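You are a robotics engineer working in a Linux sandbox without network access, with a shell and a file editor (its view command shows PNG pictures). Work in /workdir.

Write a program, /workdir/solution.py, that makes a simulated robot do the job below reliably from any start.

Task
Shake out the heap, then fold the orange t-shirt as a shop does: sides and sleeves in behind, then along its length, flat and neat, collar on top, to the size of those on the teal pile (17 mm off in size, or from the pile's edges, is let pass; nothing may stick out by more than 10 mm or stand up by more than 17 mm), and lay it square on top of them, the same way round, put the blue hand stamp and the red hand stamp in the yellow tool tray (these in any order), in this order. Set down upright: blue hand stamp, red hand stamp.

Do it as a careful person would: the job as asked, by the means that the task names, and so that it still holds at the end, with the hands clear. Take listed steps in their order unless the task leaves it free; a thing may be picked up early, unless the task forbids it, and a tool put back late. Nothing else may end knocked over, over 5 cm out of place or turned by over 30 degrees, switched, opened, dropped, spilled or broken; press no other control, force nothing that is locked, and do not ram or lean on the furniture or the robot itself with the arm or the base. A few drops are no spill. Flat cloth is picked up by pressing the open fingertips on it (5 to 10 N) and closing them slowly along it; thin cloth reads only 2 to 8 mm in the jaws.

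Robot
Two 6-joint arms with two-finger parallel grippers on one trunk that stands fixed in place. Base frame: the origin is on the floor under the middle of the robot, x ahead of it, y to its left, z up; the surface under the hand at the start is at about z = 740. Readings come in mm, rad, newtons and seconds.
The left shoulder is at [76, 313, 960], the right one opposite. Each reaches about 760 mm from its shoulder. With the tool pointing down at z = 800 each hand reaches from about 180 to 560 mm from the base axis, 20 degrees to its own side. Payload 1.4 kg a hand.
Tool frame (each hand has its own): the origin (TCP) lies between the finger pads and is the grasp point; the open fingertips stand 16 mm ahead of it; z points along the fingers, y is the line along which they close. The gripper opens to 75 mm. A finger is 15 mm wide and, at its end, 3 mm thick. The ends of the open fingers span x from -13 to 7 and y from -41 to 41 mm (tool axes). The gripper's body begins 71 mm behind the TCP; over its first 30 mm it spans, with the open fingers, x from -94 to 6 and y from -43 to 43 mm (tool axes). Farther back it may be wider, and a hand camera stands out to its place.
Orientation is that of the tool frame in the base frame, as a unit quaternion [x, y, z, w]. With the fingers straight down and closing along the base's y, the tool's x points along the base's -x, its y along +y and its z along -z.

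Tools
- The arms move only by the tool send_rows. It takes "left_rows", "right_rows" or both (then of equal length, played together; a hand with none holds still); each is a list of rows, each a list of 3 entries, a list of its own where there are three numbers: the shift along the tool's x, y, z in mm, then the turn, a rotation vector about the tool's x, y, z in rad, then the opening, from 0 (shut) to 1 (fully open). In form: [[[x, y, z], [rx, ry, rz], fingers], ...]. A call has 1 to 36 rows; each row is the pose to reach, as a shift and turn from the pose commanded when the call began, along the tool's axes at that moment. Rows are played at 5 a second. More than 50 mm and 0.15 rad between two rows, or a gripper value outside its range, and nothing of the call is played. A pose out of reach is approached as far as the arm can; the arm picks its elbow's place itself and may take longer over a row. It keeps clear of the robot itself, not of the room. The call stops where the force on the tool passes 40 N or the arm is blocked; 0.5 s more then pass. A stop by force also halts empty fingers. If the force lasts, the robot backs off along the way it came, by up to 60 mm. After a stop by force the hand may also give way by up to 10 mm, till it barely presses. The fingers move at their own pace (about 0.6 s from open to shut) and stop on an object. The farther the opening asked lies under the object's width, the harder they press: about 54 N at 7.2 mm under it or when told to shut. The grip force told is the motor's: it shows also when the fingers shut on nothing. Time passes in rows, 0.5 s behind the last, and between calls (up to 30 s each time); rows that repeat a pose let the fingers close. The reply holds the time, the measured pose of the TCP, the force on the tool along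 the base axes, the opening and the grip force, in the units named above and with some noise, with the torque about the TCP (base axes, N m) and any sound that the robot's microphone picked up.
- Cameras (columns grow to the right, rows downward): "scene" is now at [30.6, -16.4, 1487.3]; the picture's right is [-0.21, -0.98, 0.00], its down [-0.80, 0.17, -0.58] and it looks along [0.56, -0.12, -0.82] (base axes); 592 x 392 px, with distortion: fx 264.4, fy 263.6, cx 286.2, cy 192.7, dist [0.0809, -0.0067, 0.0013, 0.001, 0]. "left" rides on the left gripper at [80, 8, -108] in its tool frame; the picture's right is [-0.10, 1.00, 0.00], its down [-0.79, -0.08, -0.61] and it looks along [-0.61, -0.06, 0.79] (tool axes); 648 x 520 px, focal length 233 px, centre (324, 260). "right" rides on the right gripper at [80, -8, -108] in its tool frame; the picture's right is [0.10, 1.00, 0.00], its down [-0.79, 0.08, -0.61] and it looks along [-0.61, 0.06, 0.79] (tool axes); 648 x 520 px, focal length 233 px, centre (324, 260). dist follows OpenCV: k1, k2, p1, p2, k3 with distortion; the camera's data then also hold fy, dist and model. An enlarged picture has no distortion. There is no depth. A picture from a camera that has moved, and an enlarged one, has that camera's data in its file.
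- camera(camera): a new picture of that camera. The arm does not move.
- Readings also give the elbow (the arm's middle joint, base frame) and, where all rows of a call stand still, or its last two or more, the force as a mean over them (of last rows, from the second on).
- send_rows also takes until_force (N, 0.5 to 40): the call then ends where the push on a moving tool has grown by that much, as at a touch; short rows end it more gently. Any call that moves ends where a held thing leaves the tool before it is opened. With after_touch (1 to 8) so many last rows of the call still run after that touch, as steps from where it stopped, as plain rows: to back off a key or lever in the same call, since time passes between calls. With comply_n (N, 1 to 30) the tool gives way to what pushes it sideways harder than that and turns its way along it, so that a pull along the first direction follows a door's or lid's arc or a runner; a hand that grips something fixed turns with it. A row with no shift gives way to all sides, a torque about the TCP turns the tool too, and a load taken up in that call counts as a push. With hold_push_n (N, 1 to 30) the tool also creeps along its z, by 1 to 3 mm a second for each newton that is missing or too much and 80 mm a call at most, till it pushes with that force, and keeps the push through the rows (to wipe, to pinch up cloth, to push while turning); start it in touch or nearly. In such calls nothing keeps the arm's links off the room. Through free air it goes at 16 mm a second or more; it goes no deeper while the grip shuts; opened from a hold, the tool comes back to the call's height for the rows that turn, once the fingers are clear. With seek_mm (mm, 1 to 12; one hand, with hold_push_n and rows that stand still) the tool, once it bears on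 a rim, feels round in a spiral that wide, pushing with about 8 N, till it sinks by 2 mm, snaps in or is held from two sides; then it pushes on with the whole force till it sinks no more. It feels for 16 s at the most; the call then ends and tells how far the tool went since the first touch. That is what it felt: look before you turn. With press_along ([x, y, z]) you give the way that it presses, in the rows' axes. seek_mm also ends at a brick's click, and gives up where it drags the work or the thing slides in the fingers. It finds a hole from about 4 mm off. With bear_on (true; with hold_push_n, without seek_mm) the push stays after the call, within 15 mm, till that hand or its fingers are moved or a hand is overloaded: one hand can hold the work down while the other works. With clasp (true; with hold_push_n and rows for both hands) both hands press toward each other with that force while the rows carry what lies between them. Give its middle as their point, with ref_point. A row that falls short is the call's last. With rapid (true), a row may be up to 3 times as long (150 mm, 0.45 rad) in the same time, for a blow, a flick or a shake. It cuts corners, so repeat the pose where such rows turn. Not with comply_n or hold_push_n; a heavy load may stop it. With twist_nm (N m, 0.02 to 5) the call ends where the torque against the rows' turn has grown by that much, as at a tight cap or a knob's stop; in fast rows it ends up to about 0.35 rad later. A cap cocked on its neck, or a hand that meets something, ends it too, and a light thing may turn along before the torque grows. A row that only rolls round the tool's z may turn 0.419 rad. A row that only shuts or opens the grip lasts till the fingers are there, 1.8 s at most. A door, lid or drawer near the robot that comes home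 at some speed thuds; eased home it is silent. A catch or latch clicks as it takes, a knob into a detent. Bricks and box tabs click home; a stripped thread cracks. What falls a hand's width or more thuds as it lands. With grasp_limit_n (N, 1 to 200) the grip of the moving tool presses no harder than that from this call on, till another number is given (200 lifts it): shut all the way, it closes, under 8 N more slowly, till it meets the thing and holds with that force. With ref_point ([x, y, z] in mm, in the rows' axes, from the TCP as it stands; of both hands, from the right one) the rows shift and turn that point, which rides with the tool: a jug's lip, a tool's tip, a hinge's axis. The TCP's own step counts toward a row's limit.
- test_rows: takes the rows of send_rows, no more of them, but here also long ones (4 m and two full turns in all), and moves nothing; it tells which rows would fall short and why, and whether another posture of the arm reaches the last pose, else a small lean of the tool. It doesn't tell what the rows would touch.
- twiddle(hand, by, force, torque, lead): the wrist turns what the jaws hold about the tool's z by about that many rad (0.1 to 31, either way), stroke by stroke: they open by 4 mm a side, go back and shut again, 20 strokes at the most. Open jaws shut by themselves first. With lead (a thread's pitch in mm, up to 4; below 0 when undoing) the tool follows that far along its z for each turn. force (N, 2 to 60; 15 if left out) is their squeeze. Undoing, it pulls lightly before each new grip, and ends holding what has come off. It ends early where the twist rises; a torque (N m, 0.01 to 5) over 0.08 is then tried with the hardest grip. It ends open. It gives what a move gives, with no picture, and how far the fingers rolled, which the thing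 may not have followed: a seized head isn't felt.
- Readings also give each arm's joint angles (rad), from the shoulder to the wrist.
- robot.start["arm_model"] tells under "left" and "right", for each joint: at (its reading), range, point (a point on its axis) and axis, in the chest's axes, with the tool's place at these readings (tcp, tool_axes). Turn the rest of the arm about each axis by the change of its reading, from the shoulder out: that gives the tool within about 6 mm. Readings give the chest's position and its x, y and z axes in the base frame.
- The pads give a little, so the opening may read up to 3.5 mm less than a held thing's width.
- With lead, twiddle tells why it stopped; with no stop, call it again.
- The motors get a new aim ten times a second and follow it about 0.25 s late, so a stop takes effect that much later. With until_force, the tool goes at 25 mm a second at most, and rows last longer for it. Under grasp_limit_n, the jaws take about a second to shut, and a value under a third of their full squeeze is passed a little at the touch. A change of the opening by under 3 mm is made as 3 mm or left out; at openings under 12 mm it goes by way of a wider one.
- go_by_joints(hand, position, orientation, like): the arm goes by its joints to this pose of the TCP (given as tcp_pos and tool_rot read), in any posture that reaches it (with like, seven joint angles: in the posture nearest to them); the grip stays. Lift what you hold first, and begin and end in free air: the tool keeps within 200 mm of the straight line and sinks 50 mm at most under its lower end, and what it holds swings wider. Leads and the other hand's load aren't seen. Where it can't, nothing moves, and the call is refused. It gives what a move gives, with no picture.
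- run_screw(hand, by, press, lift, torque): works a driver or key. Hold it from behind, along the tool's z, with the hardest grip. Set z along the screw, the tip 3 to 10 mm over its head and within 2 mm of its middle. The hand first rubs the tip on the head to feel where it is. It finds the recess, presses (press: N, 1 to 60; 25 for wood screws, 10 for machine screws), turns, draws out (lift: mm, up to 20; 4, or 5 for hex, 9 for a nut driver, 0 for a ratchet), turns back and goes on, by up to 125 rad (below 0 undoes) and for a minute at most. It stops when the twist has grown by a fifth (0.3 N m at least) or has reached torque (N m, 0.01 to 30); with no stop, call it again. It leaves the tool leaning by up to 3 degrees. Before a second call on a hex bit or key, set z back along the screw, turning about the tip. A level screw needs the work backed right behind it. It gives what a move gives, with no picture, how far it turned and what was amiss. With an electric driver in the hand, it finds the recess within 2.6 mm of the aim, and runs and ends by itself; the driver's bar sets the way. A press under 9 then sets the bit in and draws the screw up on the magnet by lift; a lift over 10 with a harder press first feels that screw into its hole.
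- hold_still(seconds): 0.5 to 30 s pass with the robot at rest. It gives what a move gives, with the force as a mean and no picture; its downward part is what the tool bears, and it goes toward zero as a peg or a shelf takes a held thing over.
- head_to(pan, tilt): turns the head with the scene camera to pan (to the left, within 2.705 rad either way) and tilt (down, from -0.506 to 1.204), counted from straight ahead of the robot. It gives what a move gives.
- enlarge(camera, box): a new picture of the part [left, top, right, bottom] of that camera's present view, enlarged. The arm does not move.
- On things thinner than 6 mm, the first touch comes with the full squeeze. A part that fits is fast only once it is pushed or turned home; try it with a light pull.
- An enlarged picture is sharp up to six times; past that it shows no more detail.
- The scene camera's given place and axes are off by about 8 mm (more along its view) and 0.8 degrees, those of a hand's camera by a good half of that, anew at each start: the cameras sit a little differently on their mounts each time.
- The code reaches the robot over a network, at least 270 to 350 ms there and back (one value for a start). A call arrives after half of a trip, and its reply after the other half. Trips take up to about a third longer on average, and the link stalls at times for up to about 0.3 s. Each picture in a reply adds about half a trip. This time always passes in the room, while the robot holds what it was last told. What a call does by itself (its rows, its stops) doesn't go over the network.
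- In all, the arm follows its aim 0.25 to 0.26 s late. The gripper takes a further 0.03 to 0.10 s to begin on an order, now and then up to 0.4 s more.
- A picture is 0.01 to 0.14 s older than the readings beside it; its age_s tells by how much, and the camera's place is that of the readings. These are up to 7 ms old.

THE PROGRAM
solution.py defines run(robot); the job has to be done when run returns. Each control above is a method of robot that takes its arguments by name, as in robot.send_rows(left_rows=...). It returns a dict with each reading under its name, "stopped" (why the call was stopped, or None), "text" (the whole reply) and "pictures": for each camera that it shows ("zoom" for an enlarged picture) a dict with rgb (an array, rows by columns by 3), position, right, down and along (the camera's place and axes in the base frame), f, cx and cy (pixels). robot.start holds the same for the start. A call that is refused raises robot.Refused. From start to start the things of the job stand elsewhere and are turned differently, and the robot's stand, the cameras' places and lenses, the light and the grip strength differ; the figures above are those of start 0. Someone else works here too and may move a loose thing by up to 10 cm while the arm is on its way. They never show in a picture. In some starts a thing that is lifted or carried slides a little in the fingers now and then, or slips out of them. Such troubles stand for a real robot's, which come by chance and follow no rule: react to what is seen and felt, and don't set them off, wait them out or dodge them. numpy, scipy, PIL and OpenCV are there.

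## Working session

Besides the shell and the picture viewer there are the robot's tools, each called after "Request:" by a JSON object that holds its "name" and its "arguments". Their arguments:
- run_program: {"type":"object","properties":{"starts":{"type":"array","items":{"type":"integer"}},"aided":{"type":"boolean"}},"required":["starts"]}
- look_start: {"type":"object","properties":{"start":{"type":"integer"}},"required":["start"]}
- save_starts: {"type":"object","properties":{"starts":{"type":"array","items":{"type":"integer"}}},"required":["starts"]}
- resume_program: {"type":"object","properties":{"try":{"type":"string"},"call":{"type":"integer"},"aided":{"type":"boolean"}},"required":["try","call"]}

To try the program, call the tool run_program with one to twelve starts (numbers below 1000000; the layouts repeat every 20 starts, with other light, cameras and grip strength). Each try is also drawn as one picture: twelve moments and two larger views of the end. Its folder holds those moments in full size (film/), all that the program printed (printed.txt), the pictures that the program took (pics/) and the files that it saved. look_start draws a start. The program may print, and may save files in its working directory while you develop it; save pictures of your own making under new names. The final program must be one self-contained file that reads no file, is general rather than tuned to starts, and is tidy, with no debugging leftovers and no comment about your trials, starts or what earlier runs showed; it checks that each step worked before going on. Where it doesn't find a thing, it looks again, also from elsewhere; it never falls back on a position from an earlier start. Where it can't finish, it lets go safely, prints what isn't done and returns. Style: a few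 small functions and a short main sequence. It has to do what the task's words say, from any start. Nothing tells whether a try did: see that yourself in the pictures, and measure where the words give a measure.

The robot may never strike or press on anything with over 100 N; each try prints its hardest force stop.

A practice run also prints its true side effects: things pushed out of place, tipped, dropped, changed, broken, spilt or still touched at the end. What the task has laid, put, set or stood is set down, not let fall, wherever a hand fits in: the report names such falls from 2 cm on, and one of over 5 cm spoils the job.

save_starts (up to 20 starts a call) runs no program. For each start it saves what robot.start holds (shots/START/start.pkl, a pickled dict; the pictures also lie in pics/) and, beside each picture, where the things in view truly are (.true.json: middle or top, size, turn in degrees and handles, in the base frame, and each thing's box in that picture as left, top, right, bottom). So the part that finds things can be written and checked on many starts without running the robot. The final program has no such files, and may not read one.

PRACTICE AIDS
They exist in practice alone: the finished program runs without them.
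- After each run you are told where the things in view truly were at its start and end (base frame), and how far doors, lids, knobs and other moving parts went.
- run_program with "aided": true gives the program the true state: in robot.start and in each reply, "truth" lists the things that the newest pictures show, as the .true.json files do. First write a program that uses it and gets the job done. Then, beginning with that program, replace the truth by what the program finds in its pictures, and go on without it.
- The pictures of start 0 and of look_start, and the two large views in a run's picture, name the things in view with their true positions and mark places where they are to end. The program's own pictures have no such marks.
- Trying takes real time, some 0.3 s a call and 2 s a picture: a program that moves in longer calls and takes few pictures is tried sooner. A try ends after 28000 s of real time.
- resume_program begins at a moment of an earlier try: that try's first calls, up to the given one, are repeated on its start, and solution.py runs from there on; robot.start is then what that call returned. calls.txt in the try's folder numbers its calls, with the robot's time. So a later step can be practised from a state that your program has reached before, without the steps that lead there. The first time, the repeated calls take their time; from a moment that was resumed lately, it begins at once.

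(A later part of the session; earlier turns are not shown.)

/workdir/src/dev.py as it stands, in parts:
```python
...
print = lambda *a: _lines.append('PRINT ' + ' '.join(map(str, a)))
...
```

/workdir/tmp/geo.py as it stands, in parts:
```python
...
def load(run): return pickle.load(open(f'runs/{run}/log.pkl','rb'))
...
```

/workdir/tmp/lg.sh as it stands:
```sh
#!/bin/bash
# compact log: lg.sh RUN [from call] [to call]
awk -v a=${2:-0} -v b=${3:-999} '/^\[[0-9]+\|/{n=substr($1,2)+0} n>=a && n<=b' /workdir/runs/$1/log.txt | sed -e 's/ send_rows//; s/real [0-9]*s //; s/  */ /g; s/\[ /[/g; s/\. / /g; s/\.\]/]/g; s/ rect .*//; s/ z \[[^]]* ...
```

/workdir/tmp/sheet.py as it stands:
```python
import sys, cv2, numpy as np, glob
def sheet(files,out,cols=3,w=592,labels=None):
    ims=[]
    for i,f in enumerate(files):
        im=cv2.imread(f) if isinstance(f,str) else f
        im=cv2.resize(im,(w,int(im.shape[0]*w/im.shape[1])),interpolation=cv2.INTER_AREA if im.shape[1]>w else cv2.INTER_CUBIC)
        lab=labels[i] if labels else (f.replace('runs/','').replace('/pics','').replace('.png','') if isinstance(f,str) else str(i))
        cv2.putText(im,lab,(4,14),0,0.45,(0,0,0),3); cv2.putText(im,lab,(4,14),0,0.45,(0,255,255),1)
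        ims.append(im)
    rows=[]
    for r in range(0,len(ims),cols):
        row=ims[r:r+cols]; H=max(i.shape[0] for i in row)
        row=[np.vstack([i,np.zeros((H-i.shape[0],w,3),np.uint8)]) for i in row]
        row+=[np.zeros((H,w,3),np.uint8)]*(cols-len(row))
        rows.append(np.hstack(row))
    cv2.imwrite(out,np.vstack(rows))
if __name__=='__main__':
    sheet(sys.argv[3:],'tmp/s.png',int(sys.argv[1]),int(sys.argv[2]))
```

View /workdir/tmp/s.png

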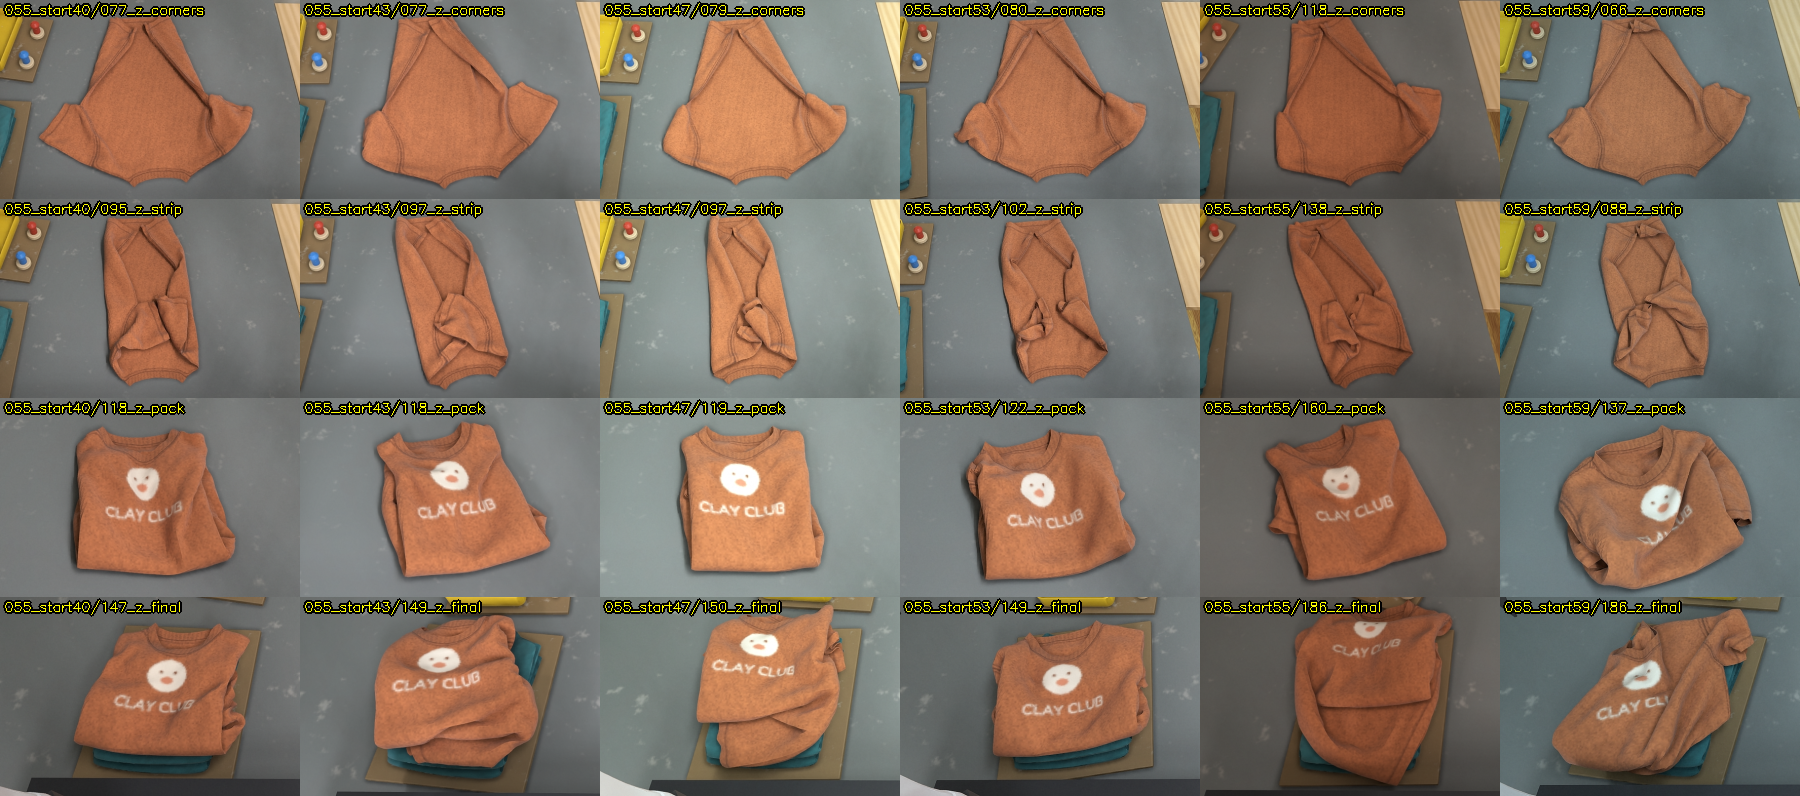

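```bash
cd /workdir && python3 - <<'E'
import glob,re,pickle,numpy as np
for d in sorted(glob.glob('runs/055_*')+glob.glob('runs/054_start2[02]')):
    s=open(d+'/log.txt').read(); r=[int(x) for x in re.findall(r'real (\d+)s',s)]; print(d[-11:],sum(r)//60,'min',re.findall(r't=([\d.]+)',s)[-1],end=' | ')
print()
for d in sorted(glob.glob('runs/055_*')):
    L=open(d+'/log.txt').read().split('\n')
    for i,l in enumerate(L):
        if l.startswith('[') and 'reach' in l: print(d[-2:],re.sub(r' +',' ',l[:260]).replace('send_rows real','').replace('the commanded pose is now the measured one','')[:210],'||',' '.join(re.sub(r' +',' ',x.split('F [')[0]) for x in L[i+1:i+3] if 'goal' in x))
E
```

```text
054_start20 37 min 447.6 | 054_start22 34 min 395.9 | 055_start40 42 min 446.2 | 055_start41 49 min 562.9 | 055_start43 44 min 444.6 | 055_start44 51 min 560.9 | 055_start45 52 min 560.8 | 055_start47 46 min 460.5 | 055_start49 62 min 561.4 | 055_start50 48 min 564.0 | 055_start52 58 min 563.9 | 055_start53 41 min 476.2 | 055_start55 47 min 547.7 | 055_start59 49 min 562.1 | 
41 [33|19]  6s t=71.7 ["right hand out of reach, approached as far as the arm can: row 20 (row 20: the arm would meet the robot's body; short by 12.0 mm and 0.0 rad)"] ||  l goal [564. -12. 772.] z [ 0.2 -0.5 -0.8] err [ 2.4 -1.5 13. ]   r goal [240. -11. 773.] z [ 0. 0.7 -0.8] err [ 3.3 2.8 14.7] 
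41 [36|21]  5s t=83.0 ["right hand out of reach, approached as far as the arm can: row 21 (row 21: the arm would meet the robot's body; short by 21.0 mm and 0.0 rad)"] ||  l goal [564. -12. 772.] z [ 0.2 -0.5 -0.8] err [1.4 1.6 2.1]   r goal [239. -12. 773.] z [-0.1 0.7 -0.8] err [-2.1 -2.3 23.6] 
41 [39|23]  5s t=94.4 ["right hand out of reach, approached as far as the arm can: row 20 (row 20: the arm would meet the robot's body; short by 21.0 mm and 0.0 rad)"] ||  l goal [564. -13. 772.] z [ 0.2 -0.5 -0.8] err [-0.4 -1.1 -0.2]   r goal [240. -11. 773.] z [ 0. 0.7 -0.8] err [ 0.7 0.1 21.2] 
41 [118|75]  10s t=295.7 ['left hand out of reach, approached as far as the arm can: row 8 (row 8: the arm would meet the other arm; short by 5.0 mm and 0.0 rad)'] ||  l goal [594. -19. 702.] z [ 0.5 -0.4 -0.8] err [14.9 -7.7 44. ] 
41 [119|76]  10s t=297.3 ['right hand out of reach, approached as far as the arm can: row 3 (row 3: the arm would meet the other arm; short by 13.0 mm and 0.0 rad)'] ||  l goal [310. 540. 965.] z [ 0.2 0.2 -1. ] err [ 299.6 -566.6 -217. ]   r goal [ 305. -400. 965.] z [ 0.3 -0.1 -1. ] err [ -47.2 397. -195. ] 
41 [134|87]  13s t=333.0 ['right hand out of reach, approached as far as the arm can: row 3 (row 3: the arm would meet the other arm; short by 5.0 mm and 0.0 rad)'] ||  l goal [ 400. 88. 1170.] z [ 0.6 -0.4 -0.7] err [ 182. -86.7 -386.9]   r goal [ 400. -252. 1170.] z [ 0.6 0.1 -0.8] err [-138.1 252.9 -363. ] 
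41 [135|88]  16s t=334.7 ['right hand out of reach, approached as far as the arm can: row 3 (row 3: the arm would meet the other arm; short by 15.0 mm and 0.0 rad)'] ||  l goal [310. 540. 965.] z [ 0.2 0.2 -1. ] err [ 271.8 -538.6 -160.8]   r goal [ 305. -400. 965.] z [ 0.3 -0.1 -1. ] err [ -43.2 400.3 -152.8] 
44 [145|89]  5s t=340.6 ['right hand out of reach, approached as far as the arm can: row 16 (row 16: joint 6 at its end (1 is at the shoulder); short by 5.0 mm and 0.122 rad)'] ||  l goal [ 252. -115. 770.] z [ 0.2 -0.5 -0.9] err [ 49.2 63.8 122.5]   r goal [ 296. -244. 772.] z [-0.1 0.5 -0.9] err [ 4.8 -64.6 122.8] 
44 [148|91]  5s t=350.1 ['right hand out of reach, approached as far as the arm can: row 16 (row 16: joint 6 at its end (1 is at the shoulder); short by 6.0 mm and 0.14 rad)'] ||  l goal [ 252. -115. 770.] z [ 0.2 -0.5 -0.9] err [ 48.7 60.5 120.9]   r goal [ 296. -244. 772.] z [-0.1 0.5 -0.9] err [ 4.7 -64.9 124.6] 
44 [151|93]  5s t=359.6 ['right hand out of reach, approached as far as the arm can: row 16 (row 16: joint 6 at its end (1 is at the shoulder); short by 6.0 mm and 0.122 rad)'] ||  l goal [ 252. -115. 770.] z [ 0.2 -0.5 -0.9] err [ 47.2 59.5 119.2]   r goal [ 296. -244. 772.] z [-0.1 0.5 -0.9] err [ 3.9 -63.5 122.9] 
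45 [45|26]  23s t=90.1 ["right hand out of reach, approached as far as the arm can: row 6 (row 6: the arm would meet the robot's body; short by 3.0 mm and 0.0 rad)"] ||  r goal [242. -40. 733.] z [ 0.1 0.5 -0.9] err [ 3.7 6.6 13.9] 
45 [48|28]  5s t=101.6 ["right hand out of reach, approached as far as the arm can: row 21 (row 21: the arm would meet the robot's body; short by 19.0 mm and 0.0 rad)"] ||  l goal [574. -15. 772.] z [ 0.3 -0.5 -0.8] err [ 0.8 1. 40.8]   r goal [233. -44. 773.] z [-0.2 0.6 -0.8] err [ 0.7 -0. 54.2] 
45 [51|30]  4s t=112.9 ["right hand out of reach, approached as far as the arm can: row 21 (row 21: the arm would meet the robot's body; short by 25.0 mm and 0.0 rad)"] ||  l goal [574. -16. 772.] z [ 0.3 -0.5 -0.8] err [-3.1 1.8 27. ]   r goal [233. -44. 773.] z [-0.2 0.6 -0.8] err [ 0.6 0.2 54.1] 
49 [51|31]  19s t=98.4 ['left hand out of reach, approached as far as the arm can: row 9 (row 9: joint 4 at its end (1 is at the shoulder); short by 12.0 mm and 0.017 rad)'] ||  l goal [625. 131. 758.] z [ 0.5 -0.1 -0.9] err [-252.8 -29.5 249.9]   r goal [ 653. -167. 758.] z [ 0.6 0.1 -0.8] err [-253.4 -22.5 236. ] 
49 [138|94]  11s t=299.0 ['left hand out of reach, approached as far as the arm can: row 1 (row 1: the arm would meet the other arm; short by 7.0 mm and 0.017 rad)'] ||  l goal [366. -71. 720.] z [ 0.1 -0.1 -1. ] err [ 0.5 9.8 45.5] 
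49 [139|95]  18s t=301.1 ['left hand out of reach, approached as far as the arm can: row 6 (row 6: the arm would meet the other arm; short by 25.0 mm and 0.035 rad)'] ||  l goal [310. 540. 965.] z [ 0.2 0.2 -1. ] err [ 52.8 -601.1 -136.5] 
49 [143|98]  42s t=312.0 ['left hand out of reach, approached as far as the arm can: row 16 (row 16: the arm would meet the other arm; short by 4.0 mm and 0.0 rad)'] ||  l goal [369. -66. 768.] z [ 0.1 -0.2 -1. ] err [ 0.4 3.1 79.1] 
49 [144|99]  13s t=313.6 ['left hand out of reach, approached as far as the arm can: row 3 (row 3: the arm would meet the other arm; short by 16.0 mm and 0.0 rad)'] ||  l goal [310. 540. 965.] z [ 0.2 0.2 -1. ] err [ 57.6 -601.8 -115. ] 
49 [162|111]  35s t=356.9 ['left hand out of reach, approached as far as the arm can: row 16 (row 16: the arm would meet the other arm; short by 38.0 mm and 0.0 rad)'] ||  l goal [392. -56. 769.] z [ 0.1 -0.2 -1. ] err [ 2.2 30.2 93.7] 
49 [165|113]  36s t=366.2 ['left hand out of reach, approached as far as the arm can: row 16 (row 16: the arm would meet the other arm; short by 39.0 mm and 0.0 rad)'] ||  l goal [392. -56. 769.] z [ 0.1 -0.2 -1. ] err [-5.1 24.3 90.5] 
49 [168|115]  27s t=375.4 ['left hand out of reach, approached as far as the arm can: row 15 (row 15: the arm would meet the other arm; short by 5.0 mm and 0.0 rad)'] ||  l goal [392. -56. 769.] z [ 0.1 -0.2 -1. ] err [ 4.6 29.9 93.8] 
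49 [244|169]  10s t=543.3 ['right hand out of reach, approached as far as the arm can: row 8 (row 8: joint 4 at its end (1 is at the shoulder); short by 10.0 mm and 0.052 rad)'] ||  l goal [270. 170. 770.] z [ 0. -0.4 -0.9] err [216.5 -2.5 195.1]   r goal [ 270. -290. 770.] z [ 0. 0. -1.] err [223.1 -0.2 215.5] 
50 [38|22]  32s t=84.8 ["right hand out of reach, approached as far as the arm can: row 6 (row 6: the arm would meet the robot's body; short by 5.0 mm and 0.0 rad)"] ||  r goal [244. -24. 732.] z [ 0.1 0.3 -1. ] err [ 4.1 4.6 13.6] 
50 [39|23]  15s t=86.4 ["right hand out of reach, approached as far as the arm can: row 3 (row 3: the arm would meet the robot's body; short by 17.0 mm and 0.0 rad)"] ||  l goal [310. 540. 965.] z [ 0.2 0.2 -1. ] err [ 258.5 -547.6 -215. ]   r goal [ 305. -400. 965.] z [ 0.3 -0.1 -1. ] err [ -56.8 380.7 -219.1] 
50 [41|25]  7s t=88.8 ["right hand out of reach, approached as far as the arm can: row 1 (row 1: the arm would meet the robot's body; short by 19.0 mm and 0.0 rad)"] ||  r goal [248. -79. 756.] z [ 0.1 0.3 -1. ] err [ -0.2 59.9 -10.1] 
50 [42|26]  8s t=90.2 ["right hand out of reach, approached as far as the arm can: row 3 (row 3: the arm would meet the robot's body; short by 21.0 mm and 0.0 rad)"] ||  l goal [310. 540. 965.] z [ 0.2 0.2 -1. ] err [ 261.8 -489.3 -183.3]   r goal [ 305. -400. 965.] z [ 0.3 -0.1 -1. ] err [ -57.1 380.6 -219.3] 
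50 [47|30]  4s t=104.2 ["right hand out of reach, approached as far as the arm can: row 21 (row 21: the arm would meet the robot's body; short by 15.0 mm and 0.0 rad)"] ||  l goal [581. -13. 772.] z [ 0.2 -0.5 -0.8] err [ 1.4 -0.9 55.9]   r goal [232. -47. 773.] z [-0.2 0.6 -0.8] err [ 3. -0.6 49.1] 
50 [50|32]  4s t=115.5 ["right hand out of reach, approached as far as the arm can: row 21 (row 21: the arm would meet the robot's body; short by 32.0 mm and 0.0 rad)"] ||  l goal [580. -14. 772.] z [ 0.2 -0.5 -0.8] err [ 1. -0.1 36.8]   r goal [232. -47. 773.] z [-0.2 0.6 -0.8] err [-1.7 0.3 63.9] 
```

```bash
cd /workdir && for d in runs/055_*; do echo -n "${d: -2}: "; grep -h "^      TOP\|^      lettering\|^      flat" $d/log.txt | sed -e 's/flat.*width/w/; s/area.*white/wh/; s/np.float64//g; s/\.[0-9]*//g' | tr -s ' ' | tr '\n' '|' | cut -c1-620; echo; done
```

```text
40:  lettering ((115), (57))| w 319 length 415 sleeves 243 -238 wh 0| TOP strip 788 748| TOP strip patted 778 748| TOP final 836 805| TOP final patted 837 804|

41:  lettering ((118), (67))| lettering 0| w 323 length 435 sleeves 230 -206 wh 3883| lettering 0| w 325 length 416 sleeves 249 -216 wh 3901|

43:  lettering ((117), (54))| w 322 length 418 sleeves 209 -251 wh 0| w 322 length 414 sleeves 202 -251 wh 0| TOP strip 781 749| TOP strip patted 781 748| TOP final 845 807| TOP final patted 842 805|

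44:  lettering ((114), (45))| w 318 length 416 sleeves 238 -212 wh 2929| w 321 length 418 sleeves 206 -204 wh 4| w 321 length 419 sleeves 220 -201 wh 11| TOP strip 779 748| lettering 0|

45:  lettering ((115), (63))| lettering 0| w 315 length 419 sleeves 246 -212 wh 3804| w 315 length 387 sleeves 187 -230 wh 0| w 313 length 387 sleeves 189 -234 wh 0| w 314 length 387 sleeves 189 -231 wh 0| lettering 0| w 314 length 406 sleeves 190 -242 wh 0| w 314 length 402 sleeves 189 -239 wh 0| w 314 length 404 sleeves 187 -239 wh 0|

47:  lettering ((120), (64))| w 324 length 423 sleeves 209 -249 wh 0| w 323 length 419 sleeves 203 -231 wh 0| TOP strip 786 750| TOP final 847 805| TOP final patted 838 803|

49:  lettering ((60), (61))|

50:  lettering ((103), (70))| lettering 0| w 322 length 428 sleeves 247 -212 wh 3955| w 324 length 416 sleeves 238 -215 wh 0| TOP strip 783 748| TOP strip patted 775 748|

52:  lettering ((60), (57))| w 322 length 421 sleeves 247 -252 wh 0| TOP strip 778 748| TOP strip patted 778 747| lettering ((114), (216))| lettering 0| lettering 0| lettering 0|

53:  lettering ((123), (48))| w 317 length 422 sleeves 226 -231 wh 0| TOP strip 784 749| TOP final 850 806| TOP final patted 844 805|

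55:  lettering ((63), (55))| w 323 length 406 sleeves 196 -234 wh 0| w 321 length 400 sleeves 181 -235 wh 0| w 321 length 399 sleeves 183 -238 wh 0| lettering 0| w 321 length 412 sleeves 191 -233 wh 0| w 321 length 412 sleeves 186 -234 wh 0| TOP strip 778 748| TOP final 832 794| TOP final patted 827 793|

59:  lettering ((57), (55))| w 320 length 416 sleeves 232 -246 wh 0| TOP strip 784 750| TOP final 835 802| TOP final patted 835 802|
```

```bash
cd /workdir && python3 tmp/sheet.py 6 300 $(for s in 44 45 41 50 55 49; do ls runs/055_start$s/*_laid.png | head -1; done; for s in 45 55; do ls runs/055_start$s/*_flat.png | tail -n +$((s==45?2:1)) | head -3; done;  for s in 40 43 47 52 53 59; do ls runs/055_start$s/*_flat.png | head -1; done)
```

```text
(no output)
```

View /workdir/tmp/s.png

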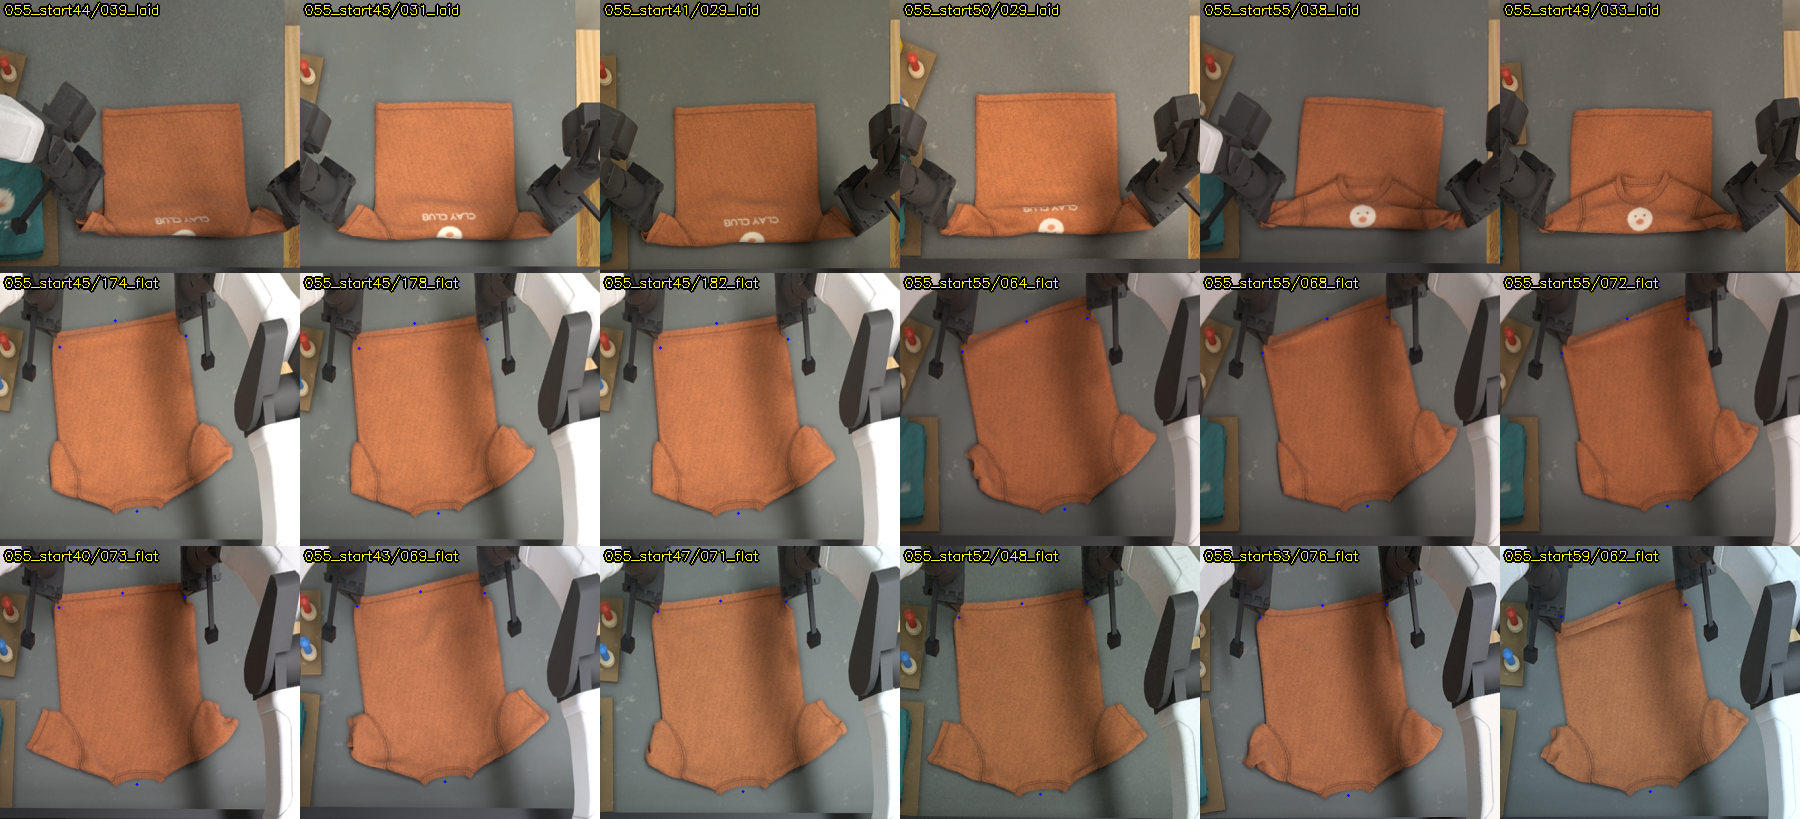

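```bash
cd /workdir && cat > tmp/pk.py <<'E'
import glob,re,sys,pickle,numpy as np,os
np.set_printoptions(precision=0,suppress=True,linewidth=200)
for d in sorted(glob.glob(f'runs/{sys.argv[1]}_*')):
    L=pickle.load(open(d+'/log.pkl','rb')); s=open(d+'/log.txt').read()
    for f,m in list(zip(sorted(glob.glob(d+'/???_pack.png')),re.findall(r'pack \[([^\]]*)\] ([\d.]+) length ([\d.]*)',s)))[:1]:
        i=int(os.path.basename(f)[:3]); t=[t for t in L[i][1]['truth'] if 'orange' in t['name']][0]; a=float(m[1]); R=np.array([[np.cos(a),np.sin(a)],[-np.sin(a),np.cos(a)]])
        loc=lambda p:R@(np.array(p[:2])-t['neck'][:2])
        print(d[-2:],'len',m[2],'hem',[loc(c) for c in t['own_corners'][:2]],'rect',[loc(c) for c in t['corners']],'top',t['top_z'],t['centre'][2],re.findall(r'raised hem [\d.]+ drift [-\d.]+',s)[:1])
E
python3 tmp/pk.py 054 | sed 's/array//g; s/[()]//g'; python3 tmp/pk.py 055 | sed 's/array//g; s/[()]//g'; for s in 40 53 47; do grep -h "land:" runs/055_start$s/log.txt | tr -s ' ' | sed 's/\. / /g' | cut -c1-260; echo; done
```

```text
20 len  hem [[-22., -52.], [-34.,  42.]] rect [[153.,  82.], [-31.,  84.], [ -26., -121.], [ 157., -114.]] top 789.0 753.0 ['raised hem 275.94 drift -8.29']
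22 len  hem [[ 10., -22.], [32., 40.]] rect [[202., 102.], [-4., 87.], [  5., -79.], [202., -87.]] top 787.0 753.0 ['raised hem 282.50 drift -22.03']
26 len  hem [[  7., -52.], [ 0., 63.]] rect [[185.,  93.], [ 1., 97.], [  -0., -105.], [ 196., -107.]] top 791.0 752.0 ['raised hem 281.81 drift -14.86']
29 len  hem [[ 19., -10.], [39., 44.]] rect [[205., 114.], [14., 94.], [  6., -72.], [196., -86.]] top 791.0 754.0 ['raised hem 277.24 drift -4.78']
35 len  hem [[-8.,  6.], [-16.,  64.]] rect [[175.,  86.], [-22.,  78.], [-21., -79.], [174., -80.]] top 800.0 757.0 ['raised hem 294.10 drift -14.57']
40 len 212.37 hem [[75., -8.], [80., 29.]] rect [[214.,  89.], [17., 94.], [  5., -90.], [ 205., -107.]] top 783.0 754.0 ['raised hem 267.65 drift -15.26']
43 len 214.62 hem [[ 79., -16.], [56., 31.]] rect [[214.,  87.], [ 9., 84.], [ -5., -77.], [ 196., -101.]] top 789.0 756.0 ['raised hem 283.57 drift -3.87']
47 len 218.66 hem [[84., -8.], [84.,  7.]] rect [[223.,  74.], [16., 88.], [  2., -86.], [214., -89.]] top 784.0 755.0 ['raised hem 278.91 drift -3.12']
52 len 216.09 hem [[ 89., -11.], [78., -1.]] rect [[200., 106.], [-6., 79.], [ -4., -91.], [207., -94.]] top 781.0 754.0 ['raised hem 261.90 drift -1.74']
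53 len 210.20 hem [[69., 18.], [72., 32.]] rect [[201., 121.], [  9., 118.], [  0., -51.], [214., -76.]] top 796.0 756.0 ['raised hem 283.53 drift 1.45']
55 len 215.51 hem [[75.,  4.], [69., 13.]] rect [[218., 103.], [  8., 113.], [  0., -76.], [204., -90.]] top 782.0 754.0 ['raised hem 262.10 drift -19.59']
59 len 213.77 hem [[55., 10.], [61., 31.]] rect [[141., 143.], [ -5., 113.], [ 53., -96.], [204., -66.]] top 801.0 756.0 ['raised hem 281.81 drift -6.90']
 land: 0.01 -11.51 turned -0.06 side [ -99 -105 -106 -106 -106 -107 -107 -107 -107 -107.] fold [213 216 217 218 220 221 222 222 222 220 190.] [(([101.6, -59.3]), 803), (([100.9, 56.2]), 811)]
 land: -11.21 -3.18 turned -0.02 side [-96 -97 -99 -99 -99 -98 -98 -98 -98 -98.] fold [204 205 206 208 209 209 209 209 209 208 208.] [(([105.3, -52.8]), 802), (([96.8, 62.9]), 812)]
 land: -3.71 -0.97 turned -0.05 side [-85 -90 -94 -96 -96 -97 -97 -97 -97 -97.] fold [211 213 215 215 217 217 216 216 218 216 216.] [(([114.3, -49.9]), 802), (([107.6, 66 ]), 814)]

 land: 7.47 -5.16 turned 0.05 side [ -93 -94 -99 -103 -106 -107 -107 -104 -102 -99.] fold [225 226 227 225 225 224 222 219 216 213 209.] [(([ 98.4, -79.4]), 814), (([101.9, 69 ]), 826)]
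 land: -6.69 -1.68 turned 0.07 side [ -91 -99 -103 -105 -104 -102 -99 -97 -96 -96.] fold [208 210 211 211 210 210 210 209 208 205 203.] [(([ 87.8, -71.6]), 814), (([98.7, 74.9]), 825)]
 land: 0.52 -0.91 turned 0.01 side [ -87 -94 -100 -102 -102 -101 -99 -98 -96 -96.] fold [214 216 217 217 219 219 219 218 217 214 212.] [(([ 90.6, -66.7]), 813), (([108.5, 79.7]), 822)]

 land: 27.11 -16.46 turned -0.15 side [ -98 -102 -103 -103 -103 -103 -103 -104 -104 -104.] fold [233 238 241 243 246 250 251 255 255 255 256.] [(([100.4, -62 ]), 813), (([101.6, 56 ]), 830)]
 land: 17.97 -1.65 turned -0.03 side [-90 -90 -89 -88 -88 -88 -88 -89 -87 -87.] fold [206 226 238 240 240 241 241 243 243 242 240.] [(([ 81.2, -54.5]), 813), (([71 , 63.4]), 827)]
 land: 12.59 -4.94 turned 0.08 side [-92 -90 -92 -92 -92 -93 -91 -92 -71 -57.] fold [191 223 241 239 239 238 236 235 232 230 225.] [(([ 64.5, -56.1]), 812), (([55.9, 64.1]), 823)]
 land: 11.13 -2.18 turned 0.23 side [-89 -89 -91 -91 -91 -91 -70 -58 -54 -51.] fold [173 208 238 237 237 237 236 234 231 227 221.] [(([ 50.8, -49.5]), 812), (([44.3, 70.1]), 827)]
```

```bash
cd /workdir && python3 tmp/sheet.py 6 300 $(ls runs/055_start40/*_land.png runs/055_start53/*_land.png;  for s in 40 43 47 52 53 55; do ls runs/055_start$s/*_z_raised.png | head -1; done;  for s in 40 43 47 52 53 55; do ls runs/055_start$s/*_z_over.png | head -1; done)
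```

```text
(no output)
```

View /workdir/tmp/s.png

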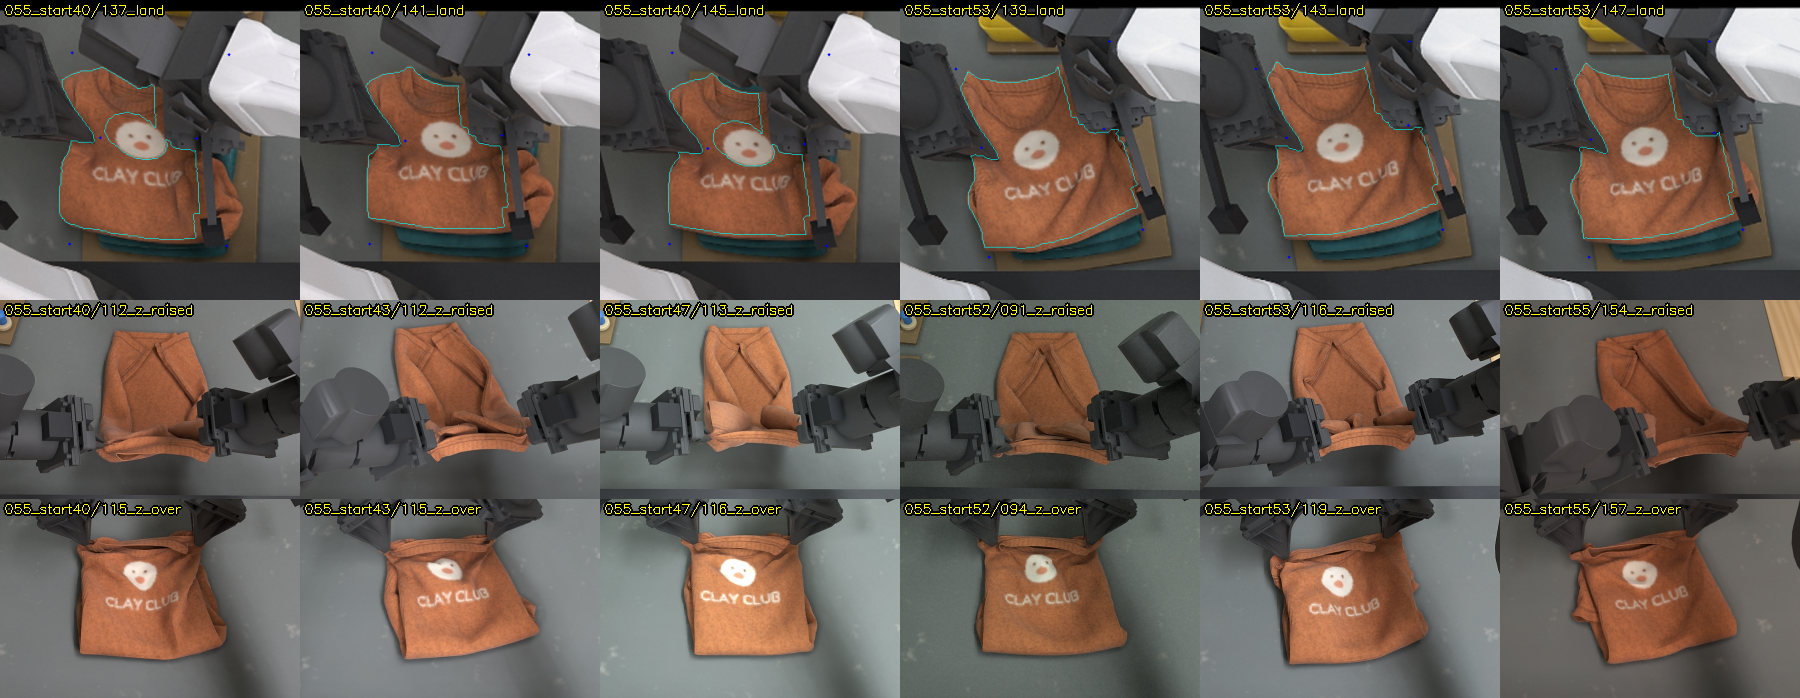

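```bash
cd /workdir && bash tmp/lg.sh 055_start53 182 198 420; echo; bash tmp/lg.sh 055_start59 196 213 420; echo; grep -h "^      tray\|closing\|stood at\|stamp now\|felt" runs/055_start4[037]/log.txt runs/055_start55/log.txt | tr -s ' ' | sed 's/np.float64//g; s/\([0-9]\.[0-9][0-9]\)[0-9]*/\1/g' | tr '\n' '|' | cut -c1-3800
```

```text
[188|111] t=408.8  | l goal [502 260 900] err [-0 2.3 5 ] F [-5 0.6 -1.8] gap 60.0
[189|112] t=410.9  | l goal [502 260 818] err [-2.6 2.5 5.5] F [-0.7 -0.7 0.8] gap 60.0 | stamp blue [502.4 260.3] [26.5 -15.4] 481.50 hand [499.8 262.7 823.5] [525.0,250.0,771.0]
[191|113] t=413.4  | l goal [532 242 812] err [-1.8 4.8 5.8] F [-4.1 -0.6 -0.3] gap 60.0 | stamp blue [529 244.9] [0.2 -0 ] 454.50 hand [530.1 247.1 818.3] [525.0,250.0,771.0]
[193|114] t=416.9  | l goal [527 241 736] err [0.9 6.3 10.1] F [0.1 0.3 0.1] gap 60.0 | felt -4.43 grip (np.float64(0.019999999999995553),np.float64(-0.0))
[194|115] t=418.9  | l goal [531 240 764] err [0 6.1 9.1] F [0.5 0.6 1.2] gap 60.0 | stamp blue [529.1 244.9] [3 1.1] 612.00 hand [531.3 246.1 773.3] [525.0,250.0,771.0] | closing [1.2 -0.3 -3.3]
[196|116] t=421.4  | l goal [531 240 764] err [0 6.3 7.8] F [-0.2 0.2 1.2] gap 20.0 | gripped 20.00
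[197|117] t=423.0  | l goal [531 240 810] err [-5.2 6.6 -9.9] F [0.5 0.3 0 ] gap 20.0
[198|118] t=425.0  | l goal [510 374 824] err [-5.6 2.5 -6 ] F [3.8 0.7 0.1] gap 20.0 |PRINT Starting the stamp again: the tray is not where it was seen


[201|128] t=507.3  | l goal [608 221 901] err [-0.1 -0.8 6.2] F [-5.9 1.3 -2.1] gap 59.6
[202|129] t=509.4  | l goal [608 221 819] err [-2.1 0.8 5.1] F [4.3 0.4 1.5] gap 59.6 | stamp red [603.3 221.6] [46.1 -14.9] 922.50 hand [606.2 221.7 823.9] [622.0,216.0,771.0]
[204|130] t=511.9  | l goal [659 205 815] err [-0.3 2.4 6.2] F [-6.3 1.3 -0.4] gap 59.6 | stamp red [649.4 206.8] [-0.8 2.5] 956.25 hand [658.8 207.2 821.1] [622.0,216.0,771.0]
[206|131] t=515.8  | l goal [647 207 728] err [5.7 1.8 33.4] F [1.2 -1 10.6] gap 59.6 | felt 10.41 grip (np.float64(0.49999999999999967),np.float64(-0.0))
[207|132] t=518.0  | l goal [657 206 766] err [-1.3 1.7 -0.2] F [2.5 -0.3 0.4] gap 59.6 | stamp red [648.6 209.3] [-7 1.2] 1242.00 hand [655.3 207.4 765.6] [622.0,216.0,771.0]
[209|133] t=520.6  | l goal [650 208 772] err [-9.3 2.2 -16.8] F [4.4 -0.2 -0.7] gap 59.6 | stamp red [641.6 210.6] [6.5 -1 ] 1788.75 hand [641.2 209.9 755.3] [622.0,216.0,771.0]
[211|134] t=523.1  | l goal [665 206 789] err [-1.4 0.5 8.7] F [-4 0.4 1 ] gap 59.6 | stamp red [648.1 209.6] [-12.2 4.7] 852.75 hand [663.5 206.7 797.5] [622.0,216.0,771.0] | closing [-20 6.4 -25.6]
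[213|135] t=525.6  | l goal [665 206 789] err [-2.6 0.8 3.9] F [1.9 -0.1 0.5] gap 0.0 | gripped 0.00 |PRINT Starting the stamp again: the hand did not close on the red stamp

 tray [605.6 349.5] -0.18 score 0.92 [601.0, 341.0, 764.0]| felt -2.24 grip ((0.38), (0.4))| closing [ 0.8 2.5 -0.2]| tray [597.8 340.3] -0.18 score 0.63 [601.0, 341.0, 764.0]| stood at [3.3 0.1 0.9]| tray [605.5 349.7] -0.18 score 0.91 [601.0, 341.0, 764.0]| stamp now [21.4 3.2]| tray [605.5 349.8] -0.18 score 0.91 [601.0, 341.0, 764.0]| tray [605.5 349.8] -0.18 score 0.92 [601.0, 341.0, 764.0]| felt 0.47 grip ((0.31), (0.4))| closing [2. 3.3 0.1]| tray [595.7 364.8] -0.18 score 0.31 [598.0, 369.0, 764.0]| stood at [ 3.2 -0.2 1. ]| tray [604.1 377.5] -0.18 score 0.91 [598.0, 369.0, 764.0]| stamp now [-38.4 -0.8]| tray [604. 377.5] -0.18 score 0.91 [598.0, 369.0, 764.0]| tray [590.6 350.2] 0.00 score 0.95 [580.0, 360.0, 764.0]| felt 2.19 grip ((0.41), 0.0)| closing [ 0.8 1.6 -0.1]| tray [583.1 377.2] 0.00 score 0.62 [576.0, 373.0, 764.0]| tray [578.6 375.7] 0.00 score 0.62 [576.0, 373.0, 764.0]| stood at [2.9 1.9 5.3]| tray [587.3 363.1] 0.06 score 0.95 [576.0, 373.0, 764.0]| stamp now [32.5 2.1]| tray [587.2 363.1] 0.06 score 0.95 [576.0, 373.0, 764.0]| tray [587.2 363.1] 0.06 score 0.95 [576.0, 373.0, 764.0]| felt -2.56 grip ((0.07), 0.0)| closing [-0.4 2.8 1. ]| tray [578.3 375.6] 0.00 score 0.28 [576.0, 373.0, 764.0]| stood at [1.1 1.2 2.5]| tray [587.2 363.1] 0.06 score 0.95 [576.0, 373.0, 764.0]| stamp now [-44.2 1.3]| tray [587.2 363.1] 0.06 score 0.95 [576.0, 373.0, 764.0]| tray [582.9 350.3] -0.06 score 0.92 [589.0, 352.0, 764.0]| felt -1.71 grip ((0.35), 0.0)| closing [-1.3 -0.1 -2.4]| tray [578.4 355.3] -0.06 score 0.60 [589.0, 352.0, 764.0]| stood at [2. 1.7 0.8]| tray [584.6 350.3] -0.06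 score 0.92 [589.0, 352.0, 764.0]| stamp now [4.7 4.9]| tray [583. 350.3] -0.06 score 0.91 [589.0, 352.0, 764.0]| tray [583.1 350.4] -0.06 score 0.91 [589.0, 352.0, 764.0]| felt -2.71 grip ((0.05), 0.0)| closing [ 1.6 -0.3 3.9]| tray [589.1 351.4] -0.06 score 0.24 [589.0, 352.0, 764.0]| stood at [ 0.8 1.7 -0.5]| tray [583.1 350.3] -0.06 score 0.92 [589.0, 352.0, 764.0]| stamp now [-39.9 0.7]| tray [583.1 350.3] -0.06 score 0.91 [589.0, 352.0, 764.0]| tray [627.7 346.2] -0.42 score 0.95 [621.0, 352.0, 764.0]| felt 0.83 grip ((0.42), (0.8))| closing [-0.3 1.2 -2.3]| tray [620.1 349.4] -0.36 score 0.72 [621.0, 351.0, 764.0]| stood at [ 0.9 -0.5 -0. ]| tray [627.9 345.7] -0.36 score 0.95 [621.0, 351.0, 764.0]| stamp now [25.9 -7.9]| tray [628. 345.7] -0.36 score 0.95 [621.0, 351.0, 764.0]| tray [628. 345.7] -0.42 score 0.95 [621.0, 351.0, 764.0]| felt -1.22 grip ((0.23), (0.4))| closing [-0.3 -0.4 0.5]| tray [621.1 349.4] -0.36 score 0.31 [621.0, 351.0, 764.0]| stood at [2.7 0.2 1.1]| tray [628. 345.7] -0.42 score 0.95 [621.0, 351.0, 764.0]| stamp now [-42.3 -8.8]| tray [628. 345.7] -0.36 score 0.95 [621.0, 351.0, 764.0]|
```

```bash
cd /workdir && ls runs/055_start59/*_stamp.png runs/055_start53/*_stamp.png | tr '\n' ' '; python3 - <<'E'
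import pickle,cv2,sys
sys.path.insert(0,'tmp'); from sheet import sheet
ims=[];labs=[]
for s,a,b in ((53,183,198),(59,199,213)):
    L=pickle.load(open(f'runs/055_start{s}/log.pkl','rb'))
    for i in range(a,b):
        if L[i][0]=='camera': ims.append(L[i][1]['pictures']['left']['rgb'][:380,:,::-1].copy()); labs.append(f'{s} {i}')
sheet(ims,'tmp/s.png',4,420,labs)
E
```

```text
runs/055_start53/166_stamp.png runs/055_start53/168_stamp.png runs/055_start53/171_stamp.png runs/055_start53/190_stamp.png runs/055_start53/192_stamp.png runs/055_start53/195_stamp.png runs/055_start53/206_stamp.png runs/055_start53/208_stamp.png runs/055_start53/211_stamp.png runs/055_start53/219_stamp.png runs/055_start53/221_stamp.png runs/055_start53/224_stamp.png runs/055_start53/226_stamp.png runs/055_start53/228_stamp.png runs/055_start59/203_stamp.png runs/055_start59/205_stamp.png runs/055_start59/208_stamp.png runs/055_start59/210_stamp.png runs/055_start59/212_stamp.png runs/055_start59/220_stamp.png runs/055_start59/222_stamp.png runs/055_start59/225_stamp.png runs/055_start59/227_stamp.png runs/055_start59/229_stamp.png 
```

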